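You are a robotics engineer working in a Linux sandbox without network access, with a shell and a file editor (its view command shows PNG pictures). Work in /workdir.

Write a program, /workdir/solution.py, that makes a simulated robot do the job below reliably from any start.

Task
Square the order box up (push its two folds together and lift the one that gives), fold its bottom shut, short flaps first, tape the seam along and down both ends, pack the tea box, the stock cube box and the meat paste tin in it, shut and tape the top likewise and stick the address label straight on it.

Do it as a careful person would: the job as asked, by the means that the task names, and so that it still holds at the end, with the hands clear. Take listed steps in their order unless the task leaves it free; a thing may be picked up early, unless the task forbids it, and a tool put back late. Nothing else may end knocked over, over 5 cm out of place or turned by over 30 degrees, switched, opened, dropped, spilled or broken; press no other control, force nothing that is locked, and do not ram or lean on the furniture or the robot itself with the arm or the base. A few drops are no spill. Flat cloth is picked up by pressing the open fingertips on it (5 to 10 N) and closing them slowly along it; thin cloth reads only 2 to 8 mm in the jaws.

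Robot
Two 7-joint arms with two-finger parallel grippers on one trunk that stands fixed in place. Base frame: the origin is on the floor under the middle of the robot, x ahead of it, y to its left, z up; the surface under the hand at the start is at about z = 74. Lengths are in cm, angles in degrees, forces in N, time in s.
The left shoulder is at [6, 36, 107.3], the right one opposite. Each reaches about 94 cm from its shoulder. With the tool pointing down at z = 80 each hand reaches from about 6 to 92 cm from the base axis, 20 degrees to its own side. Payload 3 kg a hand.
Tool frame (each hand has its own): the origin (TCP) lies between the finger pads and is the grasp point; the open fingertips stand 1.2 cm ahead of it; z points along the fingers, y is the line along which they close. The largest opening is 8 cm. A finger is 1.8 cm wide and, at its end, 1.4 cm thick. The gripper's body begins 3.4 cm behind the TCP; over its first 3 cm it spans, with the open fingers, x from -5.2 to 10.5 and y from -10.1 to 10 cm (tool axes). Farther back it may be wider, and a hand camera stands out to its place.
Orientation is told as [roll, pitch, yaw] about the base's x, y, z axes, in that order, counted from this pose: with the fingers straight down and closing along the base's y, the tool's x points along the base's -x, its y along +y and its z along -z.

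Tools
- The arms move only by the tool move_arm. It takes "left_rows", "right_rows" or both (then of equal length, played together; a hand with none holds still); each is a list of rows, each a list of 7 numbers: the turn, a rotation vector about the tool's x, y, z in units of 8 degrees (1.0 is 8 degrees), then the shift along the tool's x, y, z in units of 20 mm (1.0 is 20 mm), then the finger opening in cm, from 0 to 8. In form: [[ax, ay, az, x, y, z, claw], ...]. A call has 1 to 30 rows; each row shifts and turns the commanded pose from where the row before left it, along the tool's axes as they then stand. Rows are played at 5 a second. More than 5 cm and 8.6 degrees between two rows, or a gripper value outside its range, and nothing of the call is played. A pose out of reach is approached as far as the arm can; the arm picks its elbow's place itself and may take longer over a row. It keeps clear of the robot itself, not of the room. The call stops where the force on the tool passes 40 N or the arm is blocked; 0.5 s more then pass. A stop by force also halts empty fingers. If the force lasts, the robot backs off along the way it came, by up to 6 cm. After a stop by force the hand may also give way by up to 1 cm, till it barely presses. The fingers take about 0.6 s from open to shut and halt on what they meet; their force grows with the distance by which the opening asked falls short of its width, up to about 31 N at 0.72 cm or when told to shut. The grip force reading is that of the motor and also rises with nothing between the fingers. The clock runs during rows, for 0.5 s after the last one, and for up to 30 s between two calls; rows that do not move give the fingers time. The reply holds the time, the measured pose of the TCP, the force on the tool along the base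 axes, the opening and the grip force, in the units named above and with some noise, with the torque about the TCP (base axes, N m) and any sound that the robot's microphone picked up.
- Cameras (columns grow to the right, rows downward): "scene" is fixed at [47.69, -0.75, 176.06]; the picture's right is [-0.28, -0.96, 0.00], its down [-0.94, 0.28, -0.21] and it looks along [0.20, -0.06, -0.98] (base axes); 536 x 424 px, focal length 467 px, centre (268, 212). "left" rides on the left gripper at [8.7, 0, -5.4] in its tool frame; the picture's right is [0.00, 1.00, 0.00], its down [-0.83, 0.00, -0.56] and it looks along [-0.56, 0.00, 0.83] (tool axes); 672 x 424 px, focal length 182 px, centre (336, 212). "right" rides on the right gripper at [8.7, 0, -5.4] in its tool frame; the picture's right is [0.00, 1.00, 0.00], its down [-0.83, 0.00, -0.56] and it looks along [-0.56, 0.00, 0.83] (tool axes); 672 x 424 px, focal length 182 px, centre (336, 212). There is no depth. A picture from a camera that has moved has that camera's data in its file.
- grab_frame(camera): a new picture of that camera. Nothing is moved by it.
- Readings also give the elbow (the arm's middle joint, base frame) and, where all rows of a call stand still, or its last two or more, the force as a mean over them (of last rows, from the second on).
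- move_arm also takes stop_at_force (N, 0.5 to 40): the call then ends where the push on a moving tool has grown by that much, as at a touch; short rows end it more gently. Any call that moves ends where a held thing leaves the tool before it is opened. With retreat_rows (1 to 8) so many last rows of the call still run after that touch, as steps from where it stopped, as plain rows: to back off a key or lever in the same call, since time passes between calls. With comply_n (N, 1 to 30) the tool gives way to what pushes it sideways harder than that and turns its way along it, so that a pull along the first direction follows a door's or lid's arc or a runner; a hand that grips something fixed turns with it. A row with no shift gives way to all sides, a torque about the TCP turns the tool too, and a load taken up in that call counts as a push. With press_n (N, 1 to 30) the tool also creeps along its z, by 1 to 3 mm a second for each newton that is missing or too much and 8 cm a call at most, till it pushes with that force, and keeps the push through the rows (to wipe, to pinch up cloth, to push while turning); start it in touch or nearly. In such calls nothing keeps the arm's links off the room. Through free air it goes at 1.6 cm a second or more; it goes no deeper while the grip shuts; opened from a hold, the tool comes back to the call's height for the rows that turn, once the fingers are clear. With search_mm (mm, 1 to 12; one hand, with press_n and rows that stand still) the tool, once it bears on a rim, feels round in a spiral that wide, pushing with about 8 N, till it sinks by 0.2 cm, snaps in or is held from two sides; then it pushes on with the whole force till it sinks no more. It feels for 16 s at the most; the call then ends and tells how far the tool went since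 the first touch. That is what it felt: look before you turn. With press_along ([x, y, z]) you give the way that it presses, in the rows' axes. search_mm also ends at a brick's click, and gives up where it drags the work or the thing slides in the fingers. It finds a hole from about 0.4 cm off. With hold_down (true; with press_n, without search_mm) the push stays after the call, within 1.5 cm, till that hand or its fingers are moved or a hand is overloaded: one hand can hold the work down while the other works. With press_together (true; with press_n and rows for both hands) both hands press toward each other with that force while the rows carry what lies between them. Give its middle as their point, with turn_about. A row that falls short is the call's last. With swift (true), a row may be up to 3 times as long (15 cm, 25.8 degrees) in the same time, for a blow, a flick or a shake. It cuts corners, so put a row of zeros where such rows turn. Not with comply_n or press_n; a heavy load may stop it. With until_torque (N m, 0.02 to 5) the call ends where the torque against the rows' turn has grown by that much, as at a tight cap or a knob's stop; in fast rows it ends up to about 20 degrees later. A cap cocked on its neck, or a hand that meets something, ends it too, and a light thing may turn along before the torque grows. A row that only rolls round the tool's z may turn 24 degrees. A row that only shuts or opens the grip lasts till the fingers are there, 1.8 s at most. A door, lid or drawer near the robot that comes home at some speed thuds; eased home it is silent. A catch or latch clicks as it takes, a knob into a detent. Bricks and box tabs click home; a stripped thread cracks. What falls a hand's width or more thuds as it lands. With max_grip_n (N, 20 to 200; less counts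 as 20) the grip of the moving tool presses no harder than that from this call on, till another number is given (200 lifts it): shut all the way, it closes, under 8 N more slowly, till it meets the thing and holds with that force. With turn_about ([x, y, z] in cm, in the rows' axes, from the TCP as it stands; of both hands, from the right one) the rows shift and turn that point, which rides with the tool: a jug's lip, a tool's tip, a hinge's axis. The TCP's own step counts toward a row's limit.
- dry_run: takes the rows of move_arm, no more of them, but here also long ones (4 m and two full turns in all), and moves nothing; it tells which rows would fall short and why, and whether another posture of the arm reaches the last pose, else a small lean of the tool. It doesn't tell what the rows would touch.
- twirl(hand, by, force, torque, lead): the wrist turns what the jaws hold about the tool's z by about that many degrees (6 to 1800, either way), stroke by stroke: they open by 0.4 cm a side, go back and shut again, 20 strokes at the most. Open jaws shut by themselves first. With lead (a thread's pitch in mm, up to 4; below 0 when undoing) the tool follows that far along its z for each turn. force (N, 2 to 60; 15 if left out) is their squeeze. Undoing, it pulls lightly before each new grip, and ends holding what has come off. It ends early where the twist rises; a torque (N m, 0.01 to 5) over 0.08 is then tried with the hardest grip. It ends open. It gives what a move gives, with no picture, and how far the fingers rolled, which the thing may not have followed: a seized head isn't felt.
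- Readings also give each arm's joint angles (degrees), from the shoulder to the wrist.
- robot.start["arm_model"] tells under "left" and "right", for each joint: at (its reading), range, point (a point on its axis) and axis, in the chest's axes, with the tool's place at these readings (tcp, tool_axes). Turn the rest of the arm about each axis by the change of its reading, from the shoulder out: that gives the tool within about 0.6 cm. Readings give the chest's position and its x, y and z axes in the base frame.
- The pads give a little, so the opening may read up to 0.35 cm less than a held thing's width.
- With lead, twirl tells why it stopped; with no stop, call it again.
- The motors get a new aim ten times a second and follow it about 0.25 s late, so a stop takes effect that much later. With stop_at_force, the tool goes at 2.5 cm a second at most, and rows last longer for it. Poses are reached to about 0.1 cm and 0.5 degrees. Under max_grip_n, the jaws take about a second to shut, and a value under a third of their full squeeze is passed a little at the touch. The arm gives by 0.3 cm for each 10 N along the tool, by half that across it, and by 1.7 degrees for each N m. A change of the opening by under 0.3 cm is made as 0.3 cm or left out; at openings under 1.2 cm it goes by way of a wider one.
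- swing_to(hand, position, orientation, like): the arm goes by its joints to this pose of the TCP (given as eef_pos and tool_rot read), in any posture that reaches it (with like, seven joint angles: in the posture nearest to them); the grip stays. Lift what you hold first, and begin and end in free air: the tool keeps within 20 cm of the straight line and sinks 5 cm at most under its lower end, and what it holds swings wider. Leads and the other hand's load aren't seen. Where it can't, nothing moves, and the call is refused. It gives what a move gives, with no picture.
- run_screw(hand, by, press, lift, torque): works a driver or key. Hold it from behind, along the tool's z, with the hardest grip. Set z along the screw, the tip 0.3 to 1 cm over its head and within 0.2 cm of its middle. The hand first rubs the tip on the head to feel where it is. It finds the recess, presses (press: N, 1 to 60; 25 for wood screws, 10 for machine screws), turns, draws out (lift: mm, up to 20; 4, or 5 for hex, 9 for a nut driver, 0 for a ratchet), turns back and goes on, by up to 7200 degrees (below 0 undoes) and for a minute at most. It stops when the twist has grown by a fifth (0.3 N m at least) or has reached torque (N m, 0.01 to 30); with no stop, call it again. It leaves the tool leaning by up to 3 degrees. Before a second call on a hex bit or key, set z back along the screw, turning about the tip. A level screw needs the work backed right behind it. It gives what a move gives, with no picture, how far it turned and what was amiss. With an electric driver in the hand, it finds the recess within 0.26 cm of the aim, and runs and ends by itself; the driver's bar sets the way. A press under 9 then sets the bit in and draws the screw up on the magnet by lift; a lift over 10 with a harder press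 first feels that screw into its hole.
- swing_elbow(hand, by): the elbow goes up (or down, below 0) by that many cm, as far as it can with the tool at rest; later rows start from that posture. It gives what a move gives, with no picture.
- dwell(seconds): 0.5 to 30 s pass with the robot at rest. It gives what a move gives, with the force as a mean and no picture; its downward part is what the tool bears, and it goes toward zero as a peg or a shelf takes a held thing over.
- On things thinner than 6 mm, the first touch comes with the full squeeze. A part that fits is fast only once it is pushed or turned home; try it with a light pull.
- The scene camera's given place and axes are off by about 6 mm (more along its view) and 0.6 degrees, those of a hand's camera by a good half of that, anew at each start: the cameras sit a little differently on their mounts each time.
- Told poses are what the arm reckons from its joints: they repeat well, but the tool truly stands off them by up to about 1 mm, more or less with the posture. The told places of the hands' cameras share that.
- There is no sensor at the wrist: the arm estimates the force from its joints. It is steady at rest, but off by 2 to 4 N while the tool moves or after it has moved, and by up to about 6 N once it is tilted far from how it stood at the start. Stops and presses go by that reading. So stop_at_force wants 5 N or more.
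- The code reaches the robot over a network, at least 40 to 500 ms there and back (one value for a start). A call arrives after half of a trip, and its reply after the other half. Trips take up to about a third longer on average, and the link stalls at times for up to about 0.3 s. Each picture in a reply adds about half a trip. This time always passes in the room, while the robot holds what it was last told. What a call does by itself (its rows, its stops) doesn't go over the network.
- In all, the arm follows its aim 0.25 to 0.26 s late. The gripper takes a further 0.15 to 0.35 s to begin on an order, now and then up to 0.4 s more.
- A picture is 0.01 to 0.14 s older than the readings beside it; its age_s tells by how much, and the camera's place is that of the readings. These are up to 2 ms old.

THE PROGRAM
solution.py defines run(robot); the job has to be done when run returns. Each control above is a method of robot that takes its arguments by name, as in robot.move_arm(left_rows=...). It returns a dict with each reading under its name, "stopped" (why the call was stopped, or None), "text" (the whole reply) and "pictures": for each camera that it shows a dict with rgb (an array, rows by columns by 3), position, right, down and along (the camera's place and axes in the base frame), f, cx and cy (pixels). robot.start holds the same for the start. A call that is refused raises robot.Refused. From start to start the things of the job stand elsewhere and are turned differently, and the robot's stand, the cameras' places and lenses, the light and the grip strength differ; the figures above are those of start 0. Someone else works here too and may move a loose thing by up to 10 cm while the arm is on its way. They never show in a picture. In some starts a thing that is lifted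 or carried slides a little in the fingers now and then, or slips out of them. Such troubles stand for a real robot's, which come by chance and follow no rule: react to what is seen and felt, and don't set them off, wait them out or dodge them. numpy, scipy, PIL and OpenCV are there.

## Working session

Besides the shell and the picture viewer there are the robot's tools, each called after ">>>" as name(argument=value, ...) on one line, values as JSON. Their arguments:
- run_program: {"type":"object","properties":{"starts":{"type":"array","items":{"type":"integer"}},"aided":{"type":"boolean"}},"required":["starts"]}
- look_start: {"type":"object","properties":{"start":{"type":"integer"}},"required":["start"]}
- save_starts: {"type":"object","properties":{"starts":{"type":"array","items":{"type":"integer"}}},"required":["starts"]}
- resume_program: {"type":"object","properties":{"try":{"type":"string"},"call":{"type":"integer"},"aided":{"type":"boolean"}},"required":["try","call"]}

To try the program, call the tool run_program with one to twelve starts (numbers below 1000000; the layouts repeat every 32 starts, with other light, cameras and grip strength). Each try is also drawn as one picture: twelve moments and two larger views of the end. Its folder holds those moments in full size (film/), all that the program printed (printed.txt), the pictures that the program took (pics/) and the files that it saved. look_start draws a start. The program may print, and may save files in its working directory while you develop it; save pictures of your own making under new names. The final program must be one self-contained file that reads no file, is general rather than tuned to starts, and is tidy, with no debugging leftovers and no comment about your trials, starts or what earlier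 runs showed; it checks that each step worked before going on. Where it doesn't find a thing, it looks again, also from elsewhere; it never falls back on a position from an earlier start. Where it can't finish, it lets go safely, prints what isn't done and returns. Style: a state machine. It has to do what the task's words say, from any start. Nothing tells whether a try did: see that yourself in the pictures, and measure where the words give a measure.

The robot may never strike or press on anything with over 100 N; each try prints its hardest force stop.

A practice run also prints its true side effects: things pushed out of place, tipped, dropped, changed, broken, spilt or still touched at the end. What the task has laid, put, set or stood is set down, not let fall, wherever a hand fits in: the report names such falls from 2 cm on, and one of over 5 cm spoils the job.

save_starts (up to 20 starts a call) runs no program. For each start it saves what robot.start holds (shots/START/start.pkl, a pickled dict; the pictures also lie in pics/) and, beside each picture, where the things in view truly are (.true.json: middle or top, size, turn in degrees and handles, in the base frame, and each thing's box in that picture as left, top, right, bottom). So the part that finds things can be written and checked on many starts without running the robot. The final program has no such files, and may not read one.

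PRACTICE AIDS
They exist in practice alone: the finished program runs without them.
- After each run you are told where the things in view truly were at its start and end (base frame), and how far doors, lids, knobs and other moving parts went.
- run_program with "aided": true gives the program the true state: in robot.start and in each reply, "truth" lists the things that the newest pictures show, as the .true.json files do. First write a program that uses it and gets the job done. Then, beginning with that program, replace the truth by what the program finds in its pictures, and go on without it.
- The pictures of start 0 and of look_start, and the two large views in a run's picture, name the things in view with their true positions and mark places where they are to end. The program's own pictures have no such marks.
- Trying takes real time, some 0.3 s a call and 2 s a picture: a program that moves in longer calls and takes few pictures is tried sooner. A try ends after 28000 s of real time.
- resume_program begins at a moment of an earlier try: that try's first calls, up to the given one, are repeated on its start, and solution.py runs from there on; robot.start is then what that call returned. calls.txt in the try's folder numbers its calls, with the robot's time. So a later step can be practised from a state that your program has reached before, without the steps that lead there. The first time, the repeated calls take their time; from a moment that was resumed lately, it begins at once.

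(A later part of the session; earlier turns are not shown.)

>>> run_program(starts=[200,201,202,203,204,205,206,207,208,209,210,211], aided=false)

```text
start 200: the program ran to its end; ended at 1007 s after 496 calls; force stops 0; side effects: none; picture: runs/107_start200/film.png
truly, at the start (base frame, cm): order box middle [73.5, -10.5, 74.2], turned -90.0 degrees; tea box middle [64.7, 9.7, 76.0], turned -168.0 degrees; order box inside top [69.0, -10.5, 82.8], turned -90.0 degrees; stock cube box middle [82.0, -43.8, 75.4], turned 167.0 degrees; meat paste tin middle [65.0, -44.1, 75.9], turned 93.0 degrees; address label middle [79.5, 18.0, 81.5], turned -90.0 degrees; label feeder middle [82.1, 18.0, 77.7], turned -90.0 degrees; order box back bottom flap middle [64.1, -27.5, 75.2], turned to 0.0 degrees (shut 90.0, open 0.0); order box right bottom flap middle [64.5, -31.0, 74.5], turned to -0.0 degrees (shut 90.0, open 0.0); order box left bottom flap middle [64.5, -7.0, 74.9], turned to 0.0 degrees (shut 90.0, open 0.0); order box left wall middle [73.5, -7.0, 74.9], turned to 2.0 degrees (shut 90.0, open 0.0); order box back wall middle [73.5, -27.5, 75.2], turned to 178.0 degrees (shut 90.0, open 0.0); order box front bottom flap middle [64.1, -10.5, 74.2], turned to 0.0 degrees (shut 90.0, open 0.0); order box right wall middle [73.5, -31.1, 74.5], turned to 2.0 degrees (shut 90.0, open 0.0); order box left top flap middle [82.5, -7.0, 74.9], turned to 0.0 degrees (shut 90.0, open 0.0); order box front top flap middle [82.9, -10.5, 74.2], turned to 0.0 degrees (shut 90.0, open 0.0)
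truly, at the end (base frame, cm): order box middle [60.8, -17.5, 79.2], turned 167.0 degrees; address label middle [64.2, -4.8, 84.5], turned -103.0 degrees; order box front top flap middle [61.8, -13.3, 84.3], turned to 90.1 degrees (shut 90.0, open 0.0); order box right top flap middle [55.0, -7.3, 83.9], turned to 90.0 degrees (shut 90.0, open 0.0); order box back top flap middle [63.5, -4.7, 84.3], turned to 90.2 degrees (shut 90.0, open 0.0); order box right wall middle [50.7, -6.4, 79.2], turned to 89.1 degrees (shut 90.0, open 0.0); order box back wall middle [64.4, -0.5, 79.2], turned to 90.9 degrees (shut 90.0, open 0.0); order box left top flap middle [70.3, -10.8, 83.2], turned to 99.8 degrees (shut 90.0, open 0.0)
truly, parts that move: order box back bottom flap turns from 90 (shut) to 0 (open) degrees: 0 at the start, 0 to 90.4 on the way, 90 at the end; order box right bottom flap turns from 90 (shut) to 0 (open) degrees: -0 at the start, -0 to 160.6 on the way, 89.7 at the end; order box left bottom flap turns from 90 (shut) to 0 (open) degrees: 0 at the start, 0 to 162.4 on the way, 89.7 at the end; order box left wall turns from 90 (shut) to 0 (open) degrees: 2 at the start, 2 to 132.4 on the way, 89.1 at the end; order box back wall turns from 90 (shut) to 0 (open) degrees: 178 at the start, 47.6 to 178 on the way, 90.9 at the end; order box front bottom flap turns from 90 (shut) to 0 (open) degrees: 0 at the start, 0 to 90.4 on the way, 90 at the end; order box right wall turns from 90 (shut) to 0 (open) degrees: 2 at the start, 2 to 132.4 on the way, 89.1 at the end; order box left top flap turns from 90 (shut) to 0 (open) degrees: 0 at the start, 0 to 172 on the way, 99.8 at the end
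The order is packed, taped and labelled.

start 201: the program ran to its end; ended at 804 s after 470 calls; force stops 0; side effects: none; picture: runs/107_start201/film.png
truly, at the start (base frame, cm): tea box middle [64.5, 25.8, 76.0], turned 159.0 degrees; order box inside top [64.4, 5.9, 82.8], turned -87.0 degrees; stock cube box middle [80.6, -26.5, 75.4], turned 6.0 degrees; meat paste tin middle [61.0, -27.3, 75.9], turned -90.0 degrees; address label middle [81.2, 32.4, 81.5], turned -59.0 degrees; order box back wall middle [69.6, -10.8, 75.2], turned to 178.0 degrees (shut 90.0, open 0.0); order box back bottom flap middle [60.2, -11.3, 75.2], turned to 0.0 degrees (shut 90.0, open 0.0); order box back top flap middle [78.9, -10.4, 75.2], turned to 0.0 degrees (shut 90.0, open 0.0); red tape gun middle [70.9, -40.2, 76.9], turned -4.0 degrees; order box left bottom flap middle [59.7, 9.2, 74.9], turned to 0.0 degrees (shut 90.0, open 0.0); order box front bottom flap middle [59.4, 5.7, 74.2], turned to 0.0 degrees (shut 90.0, open 0.0); order box left wall middle [68.7, 9.6, 74.9], turned to 2.0 degrees (shut 90.0, open 0.0); order box front top flap middle [78.2, 6.5, 74.2], turned to 0.0 degrees (shut 90.0, open 0.0); order box left top flap middle [77.6, 10.0, 74.9], turned to 0.0 degrees (shut 90.0, open 0.0)
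truly, at the end (base frame, cm): order box middle [60.5, -16.6, 79.2], turned 167.0 degrees; address label middle [64.0, -3.8, 84.5], turned -104.0 degrees; order box front top flap middle [61.5, -12.4, 84.3], turned to 90.1 degrees (shut 90.0, open 0.0); order box right top flap middle [54.6, -6.1, 83.8], turned to 91.3 degrees (shut 90.0, open 0.0); order box back top flap middle [62.9, -3.7, 84.3], turned to 90.3 degrees (shut 90.0, open 0.0); order box right wall middle [50.3, -5.3, 79.2], turned to 87.8 degrees (shut 90.0, open 0.0); order box back wall middle [63.9, 0.5, 79.2], turned to 92.2 degrees (shut 90.0, open 0.0); order box left top flap middle [69.8, -10.0, 83.8], turned to 91.6 degrees (shut 90.0, open 0.0); red tape gun middle [70.8, -40.5, 76.9], turned -4.0 degrees
truly, parts that move: order box back wall turns from 90 (shut) to 0 (open) degrees: 178 at the start, 47.4 to 178 on the way, 92.2 at the end; order box back bottom flap turns from 90 (shut) to 0 (open) degrees: 0 at the start, 0 to 90.4 on the way, 90 at the end; order box back top flap turns from 90 (shut) to 0 (open) degrees: 0 at the start, -0.4 to 90.3 on the way, 90.3 at the end; order box left bottom flap turns from 90 (shut) to 0 (open) degrees: 0 at the start, 0 to 158.3 on the way, 89.7 at the end; order box front bottom flap turns from 90 (shut) to 0 (open) degrees: 0 at the start, 0 to 90.4 on the way, 90 at the end; order box left wall turns from 90 (shut) to 0 (open) degrees: 2 at the start, 2 to 132.6 on the way, 87.8 at the end; order box front top flap turns from 90 (shut) to 0 (open) degrees: 0 at the start, -0.7 to 90.3 on the way, 90.1 at the end; order box left top flap turns from 90 (shut) to 0 (open) degrees: 0 at the start, 0 to 159.5 on the way, 91.6 at the end
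pack: stopped in row 4 (right hand): the held thing left the tool; the commanded pose is now the measured one
The order is packed, taped and labelled.

start 202: the program ran to its end; ended at 712 s after 506 calls; force stops 0; side effects: none; picture: runs/107_start202/film.png
truly, at the start (base frame, cm): order box middle [63.5, -0.5, 74.2], turned -90.0 degrees; tea box middle [60.4, 22.0, 76.0], turned -101.0 degrees; order box inside top [59.0, -0.5, 82.8], turned -90.0 degrees; stock cube box middle [66.0, -36.5, 75.4], turned -4.0 degrees; meat paste tin middle [55.1, -35.9, 75.9], turned -54.0 degrees; address label middle [69.5, 28.0, 81.5], turned -90.0 degrees; order box back bottom flap middle [54.1, -17.5, 75.2], turned to 0.0 degrees (shut 90.0, open 0.0); order box back wall middle [63.5, -17.5, 75.2], turned to 178.0 degrees (shut 90.0, open 0.0); order box left bottom flap middle [54.5, 3.0, 74.9], turned to 0.0 degrees (shut 90.0, open 0.0); order box back top flap middle [72.9, -17.5, 75.2], turned to 0.0 degrees (shut 90.0, open 0.0); order box left wall middle [63.5, 3.0, 74.9], turned to 2.0 degrees (shut 90.0, open 0.0); order box front bottom flap middle [54.1, -0.5, 74.2], turned to 0.0 degrees (shut 90.0, open 0.0); label feeder middle [72.1, 28.0, 77.7], turned -90.0 degrees; order box left top flap middle [72.5, 3.0, 74.9], turned to 0.0 degrees (shut 90.0, open 0.0); red tape gun middle [66.9, -50.1, 76.9], turned 10.0 degrees; order box front top flap middle [72.9, -0.5, 74.2], turned to 0.0 degrees (shut 90.0, open 0.0)
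truly, at the end (base frame, cm): order box middle [64.7, -16.4, 79.2], turned -165.0 degrees; tea box middle [60.4, 22.0, 76.0], turned -101.0 degrees; stock cube box middle [58.5, -9.2, 76.1], turned 106.0 degrees; meat paste tin middle [61.5, -35.4, 76.7], turned -89.0 degrees; address label middle [69.5, 28.0, 81.5], turned -90.0 degrees; order box right top flap middle [50.3, -11.3, 88.2], turned to 0.0 degrees (shut 90.0, open 0.0); order box back top flap middle [59.6, 0.1, 88.6], turned to 0.6 degrees (shut 90.0, open 0.0); order box front top flap middle [64.7, -16.5, 88.6], turned to -1.1 degrees (shut 90.0, open 0.0); order box right wall middle [50.3, -11.3, 79.2], turned to 87.8 degrees (shut 90.0, open 0.0); order box back wall middle [59.5, 0.2, 79.2], turned to 92.2 degrees (shut 90.0, open 0.0); order box left top flap middle [73.9, -5.0, 88.2], turned to -0.0 degrees (shut 90.0, open 0.0)
truly, parts that move: order box back bottom flap turns from 90 (shut) to 0 (open) degrees: 0 at the start, -0.7 to 90.4 on the way, 90.3 at the end; order box back wall turns from 90 (shut) to 0 (open) degrees: 178 at the start, 47.6 to 178 on the way, 92.2 at the end; order box left bottom flap turns from 90 (shut) to 0 (open) degrees: 0 at the start, 0 to 157.6 on the way, 90.1 at the end; order box back top flap turns from 90 (shut) to 0 (open) degrees: 0 at the start, -0.3 to 0.7 on the way, 0.6 at the end; order box left wall turns from 90 (shut) to 0 (open) degrees: 2 at the start, 2 to 132.4 on the way, 87.8 at the end; order box front bottom flap turns from 90 (shut) to 0 (open) degrees: 0 at the start, -0.6 to 90.3 on the way, 90.1 at the end; order box left top flap turns from 90 (shut) to 0 (open) degrees: 0 at the start, 0 to 0 on the way, -0 at the end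; order box front top flap turns from 90 (shut) to 0 (open) degrees: 0 at the start, -1.1 to 1 on the way, -1.1 at the end
pack: stopped in row 8 (right hand): the held thing left the tool; the commanded pose is now the measured one
pack: the meat paste tin is not to be seen
pack: the meat paste tin is not to be seen
pack: the meat paste tin is not to be seen
pack: the meat paste tin is not to be seen
pack: the meat paste tin is not to be seen
pack: the meat paste tin is not to be seen
pack: the meat paste tin is not to be seen
pack: the meat paste tin is not to be seen
pack: the meat paste tin is not to be seen
Not done: pack the goods, fold the top shut, tape the top, stick the label on

start 203: the program ran to its end; ended at 825 s after 463 calls; force stops 0; side effects: none; picture: runs/107_start203/film.png
truly, at the start (base frame, cm): order box middle [63.6, -3.6, 74.2], turned -91.0 degrees; tea box middle [62.0, 28.1, 76.0], turned 120.0 degrees; order box inside top [59.2, -3.5, 82.8], turned -91.0 degrees; stock cube box middle [70.6, -36.4, 75.4], turned 149.0 degrees; meat paste tin middle [56.2, -38.4, 75.9], turned -24.0 degrees; address label middle [75.2, 21.9, 81.5], turned -112.0 degrees; order box right bottom flap middle [54.3, -23.9, 74.5], turned to -0.0 degrees (shut 90.0, open 0.0); order box back bottom flap middle [54.0, -20.4, 75.2], turned to 0.0 degrees (shut 90.0, open 0.0); order box back wall middle [63.4, -20.6, 75.2], turned to 178.0 degrees (shut 90.0, open 0.0); order box back top flap middle [72.7, -20.7, 75.2], turned to 0.0 degrees (shut 90.0, open 0.0); label feeder middle [77.6, 20.9, 77.7], turned -112.0 degrees; order box left wall middle [63.7, -0.1, 74.9], turned to 2.0 degrees (shut 90.0, open 0.0);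 order box left bottom flap middle [54.7, 0.1, 74.9], turned to 0.0 degrees (shut 90.0, open 0.0); order box left top flap middle [72.7, -0.2, 74.9], turned to 0.0 degrees (shut 90.0, open 0.0); order box front bottom flap middle [54.2, -3.4, 74.2], turned to 0.0 degrees (shut 90.0, open 0.0); order box front top flap middle [73.0, -3.7, 74.2], turned to 0.0 degrees (shut 90.0, open 0.0)
truly, at the end (base frame, cm): order box middle [59.6, -16.4, 79.2], turned 170.0 degrees; address label middle [62.3, -3.4, 84.5], turned -99.0 degrees; order box front top flap middle [60.4, -12.1, 84.3], turned to 90.1 degrees (shut 90.0, open 0.0); order box right top flap middle [53.2, -6.4, 83.9], turned to 90.0 degrees (shut 90.0, open 0.0); order box back top flap middle [61.6, -3.5, 84.3], turned to 90.2 degrees (shut 90.0, open 0.0); order box back wall middle [62.3, 0.8, 79.2], turned to 91.1 degrees (shut 90.0, open 0.0); order box right wall middle [49.0, -5.7, 79.2], turned to 88.9 degrees (shut 90.0, open 0.0)
truly, parts that move: order box right bottom flap turns from 90 (shut) to 0 (open) degrees: -0 at the start, -0 to 167.1 on the way, 89.7 at the end; order box back bottom flap turns from 90 (shut) to 0 (open) degrees: 0 at the start, 0 to 90.5 on the way, 90 at the end; order box back wall turns from 90 (shut) to 0 (open) degrees: 178 at the start, 48.1 to 178 on the way, 91.1 at the end; order box back top flap turns from 90 (shut) to 0 (open) degrees: 0 at the start, 0 to 90.3 on the way, 90.2 at the end; order box left wall turns from 90 (shut) to 0 (open) degrees: 2 at the start, 2 to 131.9 on the way, 88.9 at the end; order box left bottom flap turns from 90 (shut) to 0 (open) degrees: 0 at the start, 0 to 156.9 on the way, 89.7 at the end; order box left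 top flap turns from 90 (shut) to 0 (open) degrees: 0 at the start, 0 to 172 on the way, 98.4 at the end; order box front bottom flap turns from 90 (shut) to 0 (open) degrees: 0 at the start, 0 to 90.5 on the way, 90 at the end
The order is packed, taped and labelled.

start 204: the program ran to its end; ended at 242 s after 158 calls; force stops 1, the hardest at 40 N; side effects: none; picture: runs/107_start204/film.png
truly, at the start (base frame, cm): tea box middle [55.0, 9.8, 76.0], turned -171.0 degrees; order box inside top [51.3, -12.7, 82.8], turned -85.0 degrees; stock cube box middle [65.0, -46.3, 75.4], turned 30.0 degrees; meat paste tin middle [55.2, -46.4, 75.9], turned -17.0 degrees; address label middle [60.6, 22.6, 81.5], turned -80.0 degrees; order box back bottom flap middle [47.8, -30.0, 75.2], turned to 0.0 degrees (shut 90.0, open 0.0); order box right bottom flap middle [48.5, -33.5, 74.5], turned to -0.0 degrees (shut 90.0, open 0.0); order box back wall middle [57.2, -29.2, 75.2], turned to 178.0 degrees (shut 90.0, open 0.0); order box left bottom flap middle [46.5, -9.5, 74.9], turned to 0.0 degrees (shut 90.0, open 0.0); order box right wall middle [57.5, -32.8, 74.5], turned to 2.0 degrees (shut 90.0, open 0.0); order box left wall middle [55.5, -8.8, 74.9], turned to 2.0 degrees (shut 90.0, open 0.0); order box front bottom flap middle [46.4, -13.1, 74.2], turned to 0.0 degrees (shut 90.0, open 0.0); label feeder middle [63.2, 23.1, 77.7], turned -80.0 degrees; order box left top flap middle [64.5, -8.1, 74.9], turned to 0.0 degrees (shut 90.0, open 0.0); order box back top flap middle [66.5, -28.5, 75.2], turned to 0.0 degrees (shut 90.0, open 0.0); order box right top flap middle [66.4, -32.0, 74.5], turned to -0.0 degrees (shut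 90.0, open 0.0)
truly, at the end (base frame, cm): order box middle [51.5, -10.2, 83.8], turned -76.0 degrees; tea box middle [55.0, 9.8, 76.0], turned -171.0 degrees; order box inside top [48.8, -17.9, 89.0], turned -76.0 degrees; stock cube box middle [65.0, -46.3, 75.4], turned 30.0 degrees; meat paste tin middle [55.2, -46.7, 75.9], turned -17.0 degrees; address label middle [60.6, 22.6, 81.5], turned -80.0 degrees; order box left bottom flap middle [43.1, -13.6, 93.6], turned to 0.1 degrees (shut 90.0, open 0.0); order box left wall middle [51.8, -11.5, 93.6], turned to 52.5 degrees (shut 90.0, open 0.0); order box left top flap middle [60.6, -9.4, 93.6], turned to 0.1 degrees (shut 90.0, open 0.0); order box back bottom flap middle [46.4, -29.2, 84.0], turned to 0.0 degrees (shut 90.0, open 0.0); order box front bottom flap middle [42.4, -12.4, 83.8], turned to 0.0 degrees (shut 90.0, open 0.0); order box back wall middle [55.6, -27.0, 84.0], turned to 127.5 degrees (shut 90.0, open 0.0); order box front top flap middle [60.6, -8.0, 83.8], turned to 0.1 degrees (shut 90.0, open 0.0); order box back top flap middle [64.7, -24.8, 84.0], turned to 0.0 degrees (shut 90.0, open 0.0); order box right bottom flap middle [46.5, -27.8, 74.2], turned to 0.8 degrees (shut 90.0, open 0.0)
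truly, parts that move: order box back bottom flap turns from 90 (shut) to 0 (open) degrees: 0 at the start, 0 to 0 on the way, 0 at the end; order box right bottom flap turns from 90 (shut) to 0 (open) degrees: -0 at the start, -0 to 0.8 on the way, 0.8 at the end; order box back wall turns from 90 (shut) to 0 (open) degrees: 178 at the start, 50.6 to 178 on the way, 127.5 at the end; order box left bottom flap turns from 90 (shut) to 0 (open) degrees: 0 at the start, 0 to 0.1 on the way, 0.1 at the end; order box right wall turns from 90 (shut) to 0 (open) degrees: 2 at the start, 2 to 129.4 on the way, 52.5 at the end; order box left wall turns from 90 (shut) to 0 (open) degrees: 2 at the start, 2 to 129.4 on the way, 52.5 at the end; order box front bottom flap turns from 90 (shut) to 0 (open) degrees: 0 at the start, 0 to 0 on the way, 0 at the end; order box left top flap turns from 90 (shut) to 0 (open) degrees: 0 at the start, 0 to 0.1 on the way, 0.1 at the end
square: the blank jammed
square: the box is not to be seen
square: the box is not to be seen
square: the box is not to be seen
square: the box is not to be seen
square: the box is not to be seen
square: the box is not to be seen
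square: the box is not to be seen
square: the box is not to be seen
square: the box is not to be seen
Not done: square the box up, fold the bottom shut, tape the bottom, pack the goods, fold the top shut, tape the top, stick the label on

start 205: the program ran to its end; ended at 928 s after 512 calls; force stops 0; side effects: none; picture: runs/107_start205/film.png
truly, at the start (base frame, cm): tea box middle [55.4, 42.9, 76.0], turned -164.0 degrees; order box inside top [64.0, 9.5, 82.8], turned -90.0 degrees; stock cube box middle [80.5, -24.0, 75.4], turned -77.0 degrees; meat paste tin middle [59.5, -27.5, 75.9], turned -90.0 degrees; address label middle [74.5, 38.0, 81.5], turned -90.0 degrees; order box left bottom flap middle [59.5, 13.0, 74.9], turned to 0.0 degrees (shut 90.0, open 0.0); order box back wall middle [68.5, -7.5, 75.2], turned to 178.0 degrees (shut 90.0, open 0.0); order box right wall middle [68.5, -11.1, 74.5], turned to 2.0 degrees (shut 90.0, open 0.0); order box back bottom flap middle [59.1, -7.5, 75.2], turned to 0.0 degrees (shut 90.0, open 0.0); order box front bottom flap middle [59.1, 9.5, 74.2], turned to 0.0 degrees (shut 90.0, open 0.0); order box right bottom flap middle [59.5, -11.0, 74.5], turned to -0.0 degrees (shut 90.0, open 0.0); order box back top flap middle [77.9, -7.5, 75.2], turned to 0.0 degrees (shut 90.0, open 0.0); order box right top flap middle [77.5, -11.0, 74.5], turned to -0.0 degrees (shut 90.0, open 0.0); order box left wall middle [68.5, 13.0, 74.9], turned to 2.0 degrees (shut 90.0, open 0.0); label feeder middle [77.1, 38.0, 77.7], turned -90.0 degrees; order box left top flap middle [77.5, 13.0, 74.9], turned to 0.0 degrees (shut 90.0, open 0.0)
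truly, at the end (base frame, cm): order box middle [61.6, -16.3, 79.2], turned 165.0 degrees; address label middle [65.5, -3.8, 84.5], turned -106.0 degrees; order box right top flap middle [56.0, -5.7, 83.9], turned to 90.5 degrees (shut 90.0, open 0.0); order box front top flap middle [62.7, -12.2, 84.3], turned to 90.1 degrees (shut 90.0, open 0.0); order box back top flap middle [64.4, -3.6, 84.3], turned to 90.3 degrees (shut 90.0, open 0.0); order box right wall middle [51.8, -4.7, 79.2], turned to 87.7 degrees (shut 90.0, open 0.0); order box back wall middle [65.5, 0.6, 79.2], turned to 92.3 degrees (shut 90.0, open 0.0); order box left top flap middle [71.1, -10.1, 83.7], turned to 92.4 degrees (shut 90.0, open 0.0)
truly, parts that move: order box left bottom flap turns from 90 (shut) to 0 (open) degrees: 0 at the start, 0 to 155.5 on the way, 89.7 at the end; order box back wall turns from 90 (shut) to 0 (open) degrees: 178 at the start, 47.1 to 178 on the way, 92.3 at the end; order box right wall turns from 90 (shut) to 0 (open) degrees: 2 at the start, 2 to 132.9 on the way, 87.7 at the end; order box back bottom flap turns from 90 (shut) to 0 (open) degrees: 0 at the start, 0 to 90.4 on the way, 90 at the end; order box front bottom flap turns from 90 (shut) to 0 (open) degrees: 0 at the start, 0 to 90.3 on the way, 90 at the end; order box right bottom flap turns from 90 (shut) to 0 (open) degrees: -0 at the start, -0 to 165.2 on the way, 89.7 at the end; order box back top flap turns from 90 (shut) to 0 (open) degrees: 0 at the start, -0.2 to 90.3 on the way, 90.3 at the end; order box right top flap turns from 90 (shut) to 0 (open) degrees: -0 at the start, -0 to 157.6 on the way, 90.5 at the end
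pack: the hand met something on its way to the stock cube box
The order is packed, taped and labelled.

start 206: the program ran to its end; ended at 979 s after 498 calls; force stops 0; side effects: none; picture: runs/107_start206/film.png
truly, at the start (base frame, cm): tea box middle [66.2, 33.5, 76.0], turned -123.0 degrees; order box inside top [61.7, 13.2, 82.8], turned -92.0 degrees; stock cube box middle [80.1, -21.8, 75.4], turned 24.0 degrees; meat paste tin middle [68.7, -22.9, 75.9], turned -109.0 degrees; address label middle [78.5, 35.1, 81.5], turned -98.0 degrees; order box left bottom flap middle [57.3, 16.8, 74.9], turned to 0.0 degrees (shut 90.0, open 0.0); order box front bottom flap middle [56.8, 13.3, 74.2], turned to 0.0 degrees (shut 90.0, open 0.0); order box right bottom flap middle [56.6, -7.2, 74.5], turned to -0.0 degrees (shut 90.0, open 0.0); order box left wall middle [66.3, 16.6, 74.9], turned to 2.0 degrees (shut 90.0, open 0.0); order box back bottom flap middle [56.3, -3.6, 75.2], turned to 0.0 degrees (shut 90.0, open 0.0); order box right wall middle [65.6, -7.4, 74.5], turned to 2.0 degrees (shut 90.0, open 0.0); order box back wall middle [65.7, -3.9, 75.2], turned to 178.0 degrees (shut 90.0, open 0.0); order box left top flap middle [75.3, 16.4, 74.9], turned to 0.0 degrees (shut 90.0, open 0.0); label feeder middle [81.1, 34.7, 77.7], turned -98.0 degrees; order box front top flap middle [75.6, 12.8, 74.2], turned to 0.0 degrees (shut 90.0, open 0.0); order box right top flap middle [74.6, -7.6, 74.5], turned to -0.0 degrees (shut 90.0, open 0.0)
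truly, at the end (base frame, cm): order box middle [60.9, -16.7, 79.2], turned 167.0 degrees; address label middle [64.3, -4.0, 84.5], turned -104.0 degrees; order box right top flap middle [55.1, -6.4, 83.9], turned to 89.9 degrees (shut 90.0, open 0.0); order box front top flap middle [61.9, -12.5, 84.3], turned to 90.1 degrees (shut 90.0, open 0.0); order box back top flap middle [63.6, -4.0, 84.3], turned to 90.2 degrees (shut 90.0, open 0.0); order box right wall middle [50.9, -5.4, 79.2], turned to 88.8 degrees (shut 90.0, open 0.0); order box back wall middle [64.6, 0.2, 79.2], turned to 91.2 degrees (shut 90.0, open 0.0); order box left top flap middle [70.4, -10.2, 83.2], turned to 99.6 degrees (shut 90.0, open 0.0)
truly, parts that move: order box left bottom flap turns from 90 (shut) to 0 (open) degrees: 0 at the start, 0 to 157.8 on the way, 89.7 at the end; order box front bottom flap turns from 90 (shut) to 0 (open) degrees: 0 at the start, -1.1 to 90.5 on the way, 90 at the end; order box right bottom flap turns from 90 (shut) to 0 (open) degrees: -0 at the start, -0 to 164.8 on the way, 89.7 at the end; order box left wall turns from 90 (shut) to 0 (open) degrees: 2 at the start, 2 to 131.8 on the way, 88.8 at the end; order box back bottom flap turns from 90 (shut) to 0 (open) degrees: 0 at the start, -1.2 to 90.4 on the way, 90 at the end; order box right wall turns from 90 (shut) to 0 (open) degrees: 2 at the start, 2 to 131.8 on the way, 88.8 at the end; order box back wall turns from 90 (shut) to 0 (open) degrees: 178 at the start, 48.2 to 178 on the way, 91.2 at the end; order box left top flap turns from 90 (shut) to 0 (open) degrees: 0 at the start, 0 to 172 on the way, 99.6 at the end
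The order is packed, taped and labelled.

start 207: the program ran to its end; ended at 972 s after 522 calls; force stops 0; side effects: none; picture: runs/107_start207/film.png
truly, at the start (base frame, cm): order box middle [73.5, 4.5, 74.2], turned -90.0 degrees; tea box middle [89.2, 20.9, 76.0], turned -167.0 degrees; order box inside top [69.0, 4.5, 82.8], turned -90.0 degrees; stock cube box middle [84.7, -28.7, 75.4], turned -149.0 degrees; meat paste tin middle [73.6, -31.4, 75.9], turned -178.0 degrees; address label middle [79.5, 33.0, 81.5], turned -90.0 degrees; order box back bottom flap middle [64.1, -12.5, 75.2], turned to 0.0 degrees (shut 90.0, open 0.0); order box left bottom flap middle [64.5, 8.0, 74.9], turned to 0.0 degrees (shut 90.0, open 0.0); order box back wall middle [73.5, -12.5, 75.2], turned to 178.0 degrees (shut 90.0, open 0.0); order box front bottom flap middle [64.1, 4.5, 74.2], turned to 0.0 degrees (shut 90.0, open 0.0); label feeder middle [82.1, 33.0, 77.7], turned -90.0 degrees; order box left wall middle [73.5, 8.0, 74.9], turned to 2.0 degrees (shut 90.0, open 0.0); order box left top flap middle [82.5, 8.0, 74.9], turned to 0.0 degrees (shut 90.0, open 0.0); red tape gun middle [76.9, -45.1, 76.9], turned 10.0 degrees; order box back top flap middle [82.9, -12.5, 75.2], turned to 0.0 degrees (shut 90.0, open 0.0); order box front top flap middle [82.9, 4.5, 74.2], turned to 0.0 degrees (shut 90.0, open 0.0)
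truly, at the end (base frame, cm): order box middle [60.3, -16.3, 79.2], turned 169.0 degrees; address label middle [63.4, -3.5, 84.5], turned -102.0 degrees; order box front top flap middle [61.1, -12.1, 84.3], turned to 90.2 degrees (shut 90.0, open 0.0); order box right top flap middle [54.1, -6.1, 83.9], turned to 90.0 degrees (shut 90.0, open 0.0); order box back top flap middle [62.4, -3.4, 84.3], turned to 90.3 degrees (shut 90.0, open 0.0); order box right wall middle [49.8, -5.3, 79.2], turned to 88.5 degrees (shut 90.0, open 0.0); order box back wall middle [63.3, 0.8, 79.2], turned to 91.5 degrees (shut 90.0, open 0.0)
truly, parts that move: order box back bottom flap turns from 90 (shut) to 0 (open) degrees: 0 at the start, -1.5 to 90.5 on the way, 90 at the end; order box left bottom flap turns from 90 (shut) to 0 (open) degrees: 0 at the start, 0 to 147.1 on the way, 89.7 at the end; order box back wall turns from 90 (shut) to 0 (open) degrees: 178 at the start, 48.1 to 178 on the way, 91.5 at the end; order box front bottom flap turns from 90 (shut) to 0 (open) degrees: 0 at the start, -1.5 to 90.4 on the way, 90 at the end; order box left wall turns from 90 (shut) to 0 (open) degrees: 2 at the start, 2 to 131.9 on the way, 88.5 at the end; order box left top flap turns from 90 (shut) to 0 (open) degrees: 0 at the start, -2.6 to 163.1 on the way, 94 at the end; order box back top flap turns from 90 (shut) to 0 (open) degrees: 0 at the start, -1 to 90.4 on the way, 90.3 at the end; order box front top flap turns from 90 (shut) to 0 (open) degrees: 0 at the start, -2.2 to 90.4 on the way, 90.2 at the end
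The order is packed, taped and labelled.

start 208: the program ran to its end; ended at 913 s after 464 calls; force stops 0; side effects: none; picture: runs/107_start208/film.png
truly, at the start (base frame, cm): order box middle [70.5, -13.4, 74.2], turned -75.0 degrees; tea box middle [56.9, 13.1, 76.0], turned 18.0 degrees; order box inside top [66.2, -14.6, 82.8], turned -75.0 degrees; stock cube box middle [50.0, -26.9, 75.4], turned -180.0 degrees; meat paste tin middle [51.2, -36.1, 75.9], turned -25.0 degrees; address label middle [80.0, 16.4, 81.5], turned -90.0 degrees; order box back bottom flap middle [65.8, -32.3, 75.2], turned to 0.0 degrees (shut 90.0, open 0.0); order box front bottom flap middle [61.4, -15.8, 74.2], turned to 0.0 degrees (shut 90.0, open 0.0); order box left bottom flap middle [60.9, -12.3, 74.9], turned to 0.0 degrees (shut 90.0, open 0.0); label feeder middle [82.6, 16.4, 77.7], turned -90.0 degrees; order box left wall middle [69.6, -10.0, 74.9], turned to 2.0 degrees (shut 90.0, open 0.0); order box back wall middle [74.8, -29.9, 75.2], turned to 178.0 degrees (shut 90.0, open 0.0); order box left top flap middle [78.3, -7.8, 74.9], turned to 0.0 degrees (shut 90.0, open 0.0)
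truly, at the end (base frame, cm): order box middle [59.3, -16.9, 79.2], turned 170.0 degrees; address label middle [62.1, -3.9, 84.5], turned -100.0 degrees; order box front top flap middle [60.1, -12.7, 84.3], turned to 90.2 degrees (shut 90.0, open 0.0); order box back top flap middle [61.0, -4.0, 84.3], turned to 90.3 degrees (shut 90.0, open 0.0); order box right top flap middle [52.8, -6.8, 83.8], turned to 91.2 degrees (shut 90.0, open 0.0); order box back wall middle [61.7, 0.3, 79.2], turned to 92.3 degrees (shut 90.0, open 0.0); order box right wall middle [48.5, -6.2, 79.2], turned to 87.7 degrees (shut 90.0, open 0.0); order box left top flap middle [68.3, -9.8, 83.6], turned to 94.1 degrees (shut 90.0, open 0.0)
truly, parts that move: order box back bottom flap turns from 90 (shut) to 0 (open) degrees: 0 at the start, -1.5 to 90.4 on the way, 90 at the end; order box front bottom flap turns from 90 (shut) to 0 (open) degrees: 0 at the start, -1.5 to 90.4 on the way, 90 at the end; order box left bottom flap turns from 90 (shut) to 0 (open) degrees: 0 at the start, 0 to 164.7 on the way, 89.7 at the end; order box left wall turns from 90 (shut) to 0 (open) degrees: 2 at the start, 2 to 131.8 on the way, 87.7 at the end; order box back wall turns from 90 (shut) to 0 (open) degrees: 178 at the start, 48.2 to 178 on the way, 92.3 at the end; order box left top flap turns from 90 (shut) to 0 (open) degrees: 0 at the start, 0 to 161.9 on the way, 94.1 at the end; order box back top flap turns from 90 (shut) to 0 (open) degrees: 0 at the start, 0 to 90.3 on the way, 90.3 at the end; order box front top flap turns from 90 (shut) to 0 (open) degrees: 0 at the start, -1 to 90.4 on the way, 90.2 at the end
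The order is packed, taped and labelled.

start 209: the program ran to its end; ended at 849 s after 490 calls; force stops 0; side effects: none; picture: runs/107_start209/film.png
truly, at the start (base frame, cm): order box middle [61.9, -13.7, 74.2], turned -94.0 degrees; tea box middle [59.7, 13.9, 76.0], turned -125.0 degrees; order box inside top [57.4, -13.4, 82.8], turned -94.0 degrees; stock cube box middle [63.9, -46.6, 75.4], turned 10.0 degrees; meat paste tin middle [81.0, -43.0, 75.9], turned 9.0 degrees; address label middle [78.4, 15.5, 81.5], turned -109.0 degrees; order box left bottom flap middle [53.2, -9.6, 74.9], turned to 0.0 degrees (shut 90.0, open 0.0); order box front bottom flap middle [52.5, -13.0, 74.2], turned to 0.0 degrees (shut 90.0, open 0.0); order box left wall middle [62.1, -10.2, 74.9], turned to 2.0 degrees (shut 90.0, open 0.0); order box back bottom flap middle [51.4, -30.0, 75.2], turned to 0.0 degrees (shut 90.0, open 0.0); order box back wall middle [60.8, -30.6, 75.2], turned to 178.0 degrees (shut 90.0, open 0.0); order box left top flap middle [71.1, -10.8, 74.9], turned to 0.0 degrees (shut 90.0, open 0.0); order box back top flap middle [70.1, -31.2, 75.2], turned to 0.0 degrees (shut 90.0, open 0.0); label feeder middle [80.9, 14.6, 77.7], turned -109.0 degrees; order box front top flap middle [71.3, -14.3, 74.2], turned to 0.0 degrees (shut 90.0, open 0.0); red tape gun middle [64.4, -64.8, 76.9], turned 17.0 degrees
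truly, at the end (base frame, cm): order box middle [60.9, -19.1, 79.2], turned 168.0 degrees; address label middle [64.0, -6.3, 84.5], turned -102.0 degrees; order box front top flap middle [61.8, -14.8, 84.3], turned to 90.1 degrees (shut 90.0, open 0.0); order box right top flap middle [54.9, -8.8, 83.9], turned to 90.0 degrees (shut 90.0, open 0.0); order box back top flap middle [63.3, -6.2, 84.3], turned to 90.2 degrees (shut 90.0, open 0.0); order box right wall middle [50.6, -7.9, 79.2], turned to 88.7 degrees (shut 90.0, open 0.0); order box back wall middle [64.2, -2.0, 79.2], turned to 91.3 degrees (shut 90.0, open 0.0); order box left top flap middle [70.2, -12.3, 83.4], turned to 96.6 degrees (shut 90.0, open 0.0)
truly, parts that move: order box left bottom flap turns from 90 (shut) to 0 (open) degrees: 0 at the start, 0 to 154.6 on the way, 89.7 at the end; order box front bottom flap turns from 90 (shut) to 0 (open) degrees: 0 at the start, -0.1 to 90.3 on the way, 90 at the end; order box left wall turns from 90 (shut) to 0 (open) degrees: 2 at the start, 2 to 133.1 on the way, 88.7 at the end; order box back bottom flap turns from 90 (shut) to 0 (open) degrees: 0 at the start, 0 to 90.3 on the way, 90 at the end; order box back wall turns from 90 (shut) to 0 (open) degrees: 178 at the start, 46.9 to 178 on the way, 91.3 at the end; order box left top flap turns from 90 (shut) to 0 (open) degrees: 0 at the start, 0 to 169 on the way, 96.6 at the end; order box back top flap turns from 90 (shut) to 0 (open) degrees: 0 at the start, -0.3 to 90.3 on the way, 90.2 at the end; order box front top flap turns from 90 (shut) to 0 (open) degrees: 0 at the start, -1 to 90.3 on the way, 90.1 at the end
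tape: stopped in row 4 (right hand): the held thing left the tool; the commanded pose is now the measured one
The order is packed, taped and labelled.

start 210: the program ran to its end; ended at 843 s after 462 calls; force stops 0; side effects: none; picture: runs/107_start210/film.png
truly, at the start (base frame, cm): order box middle [67.3, -2.3, 74.2], turned -85.0 degrees; tea box middle [66.0, 17.2, 76.0], turned 7.0 degrees; order box inside top [62.8, -2.7, 82.8], turned -85.0 degrees; stock cube box middle [79.9, -35.3, 75.4], turned -53.0 degrees; meat paste tin middle [66.6, -34.3, 75.9], turned 91.0 degrees; address label middle [88.0, 28.7, 81.5], turned -122.0 degrees; order box left bottom flap middle [58.0, 0.4, 74.9], turned to 0.0 degrees (shut 90.0, open 0.0); order box left wall middle [67.0, 1.2, 74.9], turned to 2.0 degrees (shut 90.0, open 0.0); order box back bottom flap middle [59.5, -20.1, 75.2], turned to 0.0 degrees (shut 90.0, open 0.0); order box left top flap middle [75.9, 2.0, 74.9], turned to 0.0 degrees (shut 90.0, open 0.0); order box front bottom flap middle [57.9, -3.1, 74.2], turned to 0.0 degrees (shut 90.0, open 0.0); order box back wall middle [68.8, -19.2, 75.2], turned to 178.0 degrees (shut 90.0, open 0.0); label feeder middle [90.2, 27.4, 77.7], turned -122.0 degrees; order box front top flap middle [76.6, -1.5, 74.2], turned to 0.0 degrees (shut 90.0, open 0.0); order box back top flap middle [78.1, -18.4, 75.2], turned to 0.0 degrees (shut 90.0, open 0.0); red tape gun middle [76.0, -54.5, 76.9], turned 21.0 degrees
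truly, at the end (base frame, cm): order box middle [59.2, -15.8, 79.2], turned 179.0 degrees; address label middle [60.2, -2.2, 84.6], turned -91.0 degrees; order box back top flap middle [59.1, -2.7, 84.3], turned to 90.2 degrees (shut 90.0, open 0.0); order box front top flap middle [59.3, -11.4, 84.3], turned to 90.1 degrees (shut 90.0, open 0.0); order box right top flap middle [51.4, -6.8, 83.9], turned to 89.9 degrees (shut 90.0, open 0.0); order box back wall middle [59.2, 1.6, 79.2], turned to 91.2 degrees (shut 90.0, open 0.0); order box right wall middle [47.0, -6.8, 79.2], turned to 88.8 degrees (shut 90.0, open 0.0); order box left top flap middle [67.1, -7.3, 83.3], turned to 97.7 degrees (shut 90.0, open 0.0)
truly, parts that move: order box left bottom flap turns from 90 (shut) to 0 (open) degrees: 0 at the start, 0 to 150.4 on the way, 89.7 at the end; order box left wall turns from 90 (shut) to 0 (open) degrees: 2 at the start, 2 to 132.4 on the way, 88.8 at the end; order box back bottom flap turns from 90 (shut) to 0 (open) degrees: 0 at the start, -1.5 to 90.3 on the way, 90 at the end; order box left top flap turns from 90 (shut) to 0 (open) degrees: 0 at the start, 0 to 171.4 on the way, 97.7 at the end; order box front bottom flap turns from 90 (shut) to 0 (open) degrees: 0 at the start, -1.5 to 90.3 on the way, 90 at the end; order box back wall turns from 90 (shut) to 0 (open) degrees: 178 at the start, 47.6 to 178 on the way, 91.2 at the end; order box front top flap turns from 90 (shut) to 0 (open) degrees: 0 at the start, -0.8 to 90.3 on the way, 90.1 at the end; order box back top flap turns from 90 (shut) to 0 (open) degrees: 0 at the start, -0.3 to 90.3 on the way, 90.2 at the end
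The order is packed, taped and labelled.

start 211: the program ran to its end; ended at 961 s after 485 calls; force stops 0; side effects: none; picture: runs/107_start211/film.png
truly, at the start (base frame, cm): order box middle [73.5, -0.5, 74.2], turned -90.0 degrees; tea box middle [65.8, 32.0, 76.0], turned -16.0 degrees; order box inside top [69.0, -0.5, 82.8], turned -90.0 degrees; stock cube box middle [78.8, -35.5, 75.4], turned 12.0 degrees; meat paste tin middle [66.6, -35.4, 75.9], turned -43.0 degrees; address label middle [79.5, 28.0, 81.5], turned -90.0 degrees; label feeder middle [82.1, 28.0, 77.7], turned -90.0 degrees; order box back bottom flap middle [64.1, -17.5, 75.2], turned to 0.0 degrees (shut 90.0, open 0.0); order box back wall middle [73.5, -17.5, 75.2], turned to 178.0 degrees (shut 90.0, open 0.0); order box left bottom flap middle [64.5, 3.0, 74.9], turned to 0.0 degrees (shut 90.0, open 0.0); order box left wall middle [73.5, 3.0, 74.9], turned to 2.0 degrees (shut 90.0, open 0.0); red tape gun middle [76.9, -50.1, 76.9], turned 10.0 degrees; order box front bottom flap middle [64.1, -0.5, 74.2], turned to 0.0 degrees (shut 90.0, open 0.0); order box back top flap middle [82.9, -17.5, 75.2], turned to 0.0 degrees (shut 90.0, open 0.0)
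truly, at the end (base frame, cm): order box middle [59.9, -16.4, 79.2], turned 166.0 degrees; address label middle [63.6, -3.7, 84.5], turned -104.0 degrees; order box front top flap middle [61.0, -12.2, 84.3], turned to 90.1 degrees (shut 90.0, open 0.0); order box right top flap middle [54.4, -5.9, 83.9], turned to 90.0 degrees (shut 90.0, open 0.0); order box back top flap middle [62.9, -3.6, 84.3], turned to 90.2 degrees (shut 90.0, open 0.0); order box right wall middle [50.2, -4.9, 79.2], turned to 88.8 degrees (shut 90.0, open 0.0); order box back wall middle [64.0, 0.5, 79.2], turned to 91.2 degrees (shut 90.0, open 0.0)
truly, parts that move: order box back bottom flap turns from 90 (shut) to 0 (open) degrees: 0 at the start, 0 to 90.4 on the way, 90 at the end; order box back wall turns from 90 (shut) to 0 (open) degrees: 178 at the start, 47.9 to 178 on the way, 91.2 at the end; order box left bottom flap turns from 90 (shut) to 0 (open) degrees: 0 at the start, 0 to 157.3 on the way, 89.7 at the end; order box left wall turns from 90 (shut) to 0 (open) degrees: 2 at the start, 2 to 132.1 on the way, 88.8 at the end; order box front bottom flap turns from 90 (shut) to 0 (open) degrees: 0 at the start, -0.1 to 90.4 on the way, 90 at the end; order box back top flap turns from 90 (shut) to 0 (open) degrees: 0 at the start, 0 to 90.3 on the way, 90.2 at the end; order box right bottom flap turns from 90 (shut) to 0 (open) degrees: -0 at the start, -0 to 166 on the way, 90 at the end; order box left top flap turns from 90 (shut) to 0 (open) degrees: 0 at the start, 0 to 172 on the way, 99.3 at the end
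The order is packed, taped and labelled.
```

```bash
cd /workdir; ls; ls src; wc -l src/*.py solution.py; ls runs | tail -30
```

```text
c_job_old.py
cal.py
cal2.py
chk.py
chk2.py
col.py
crop.py
data.py
drops.py
e0.py
e_square.py
ed.py
edges.json
ev.py
ev1.py
ev2.py
ev3.py
ev4.py
ev5.py
eve.py
evt.py
far.py
goods.py
inbox.py
inhand.py
k1.py
k2.py
k3.py
k4.py
k5.py
k6.py
k7.py
k8.py
kin.py
lay.py
lg.sh
lib0.py
lib1.py
mc.py
mk.py
mont.py
nw.py
pics
pl.sh
pos.py
rect.py
runs
rv.py
shots
solution.py
src
st1.py
start0
t.py
t1.py
t2.py
tab.py
tab2.py
tgun.py
v
vis.py
wall.py
zoom.py
a_base.py
b_stub.py
b_vision.py
c_job.py
d_dev.py
   276 src/a_base.py
     8 src/b_stub.py
   392 src/b_vision.py
  1140 src/c_job.py
   170 src/d_dev.py
  1808 solution.py
  3794 total
103_start148
103_start149
103_start150
103_start151
104_start143
105_start143
106_start152
106_start153
106_start154
106_start155
106_start156
106_start157
106_start158
106_start159
106_start162
106_start163
106_start175
106_start176
107_start200
107_start201
107_start202
107_start203
107_start204
107_start205
107_start206
107_start207
107_start208
107_start209
107_start210
107_start211
```

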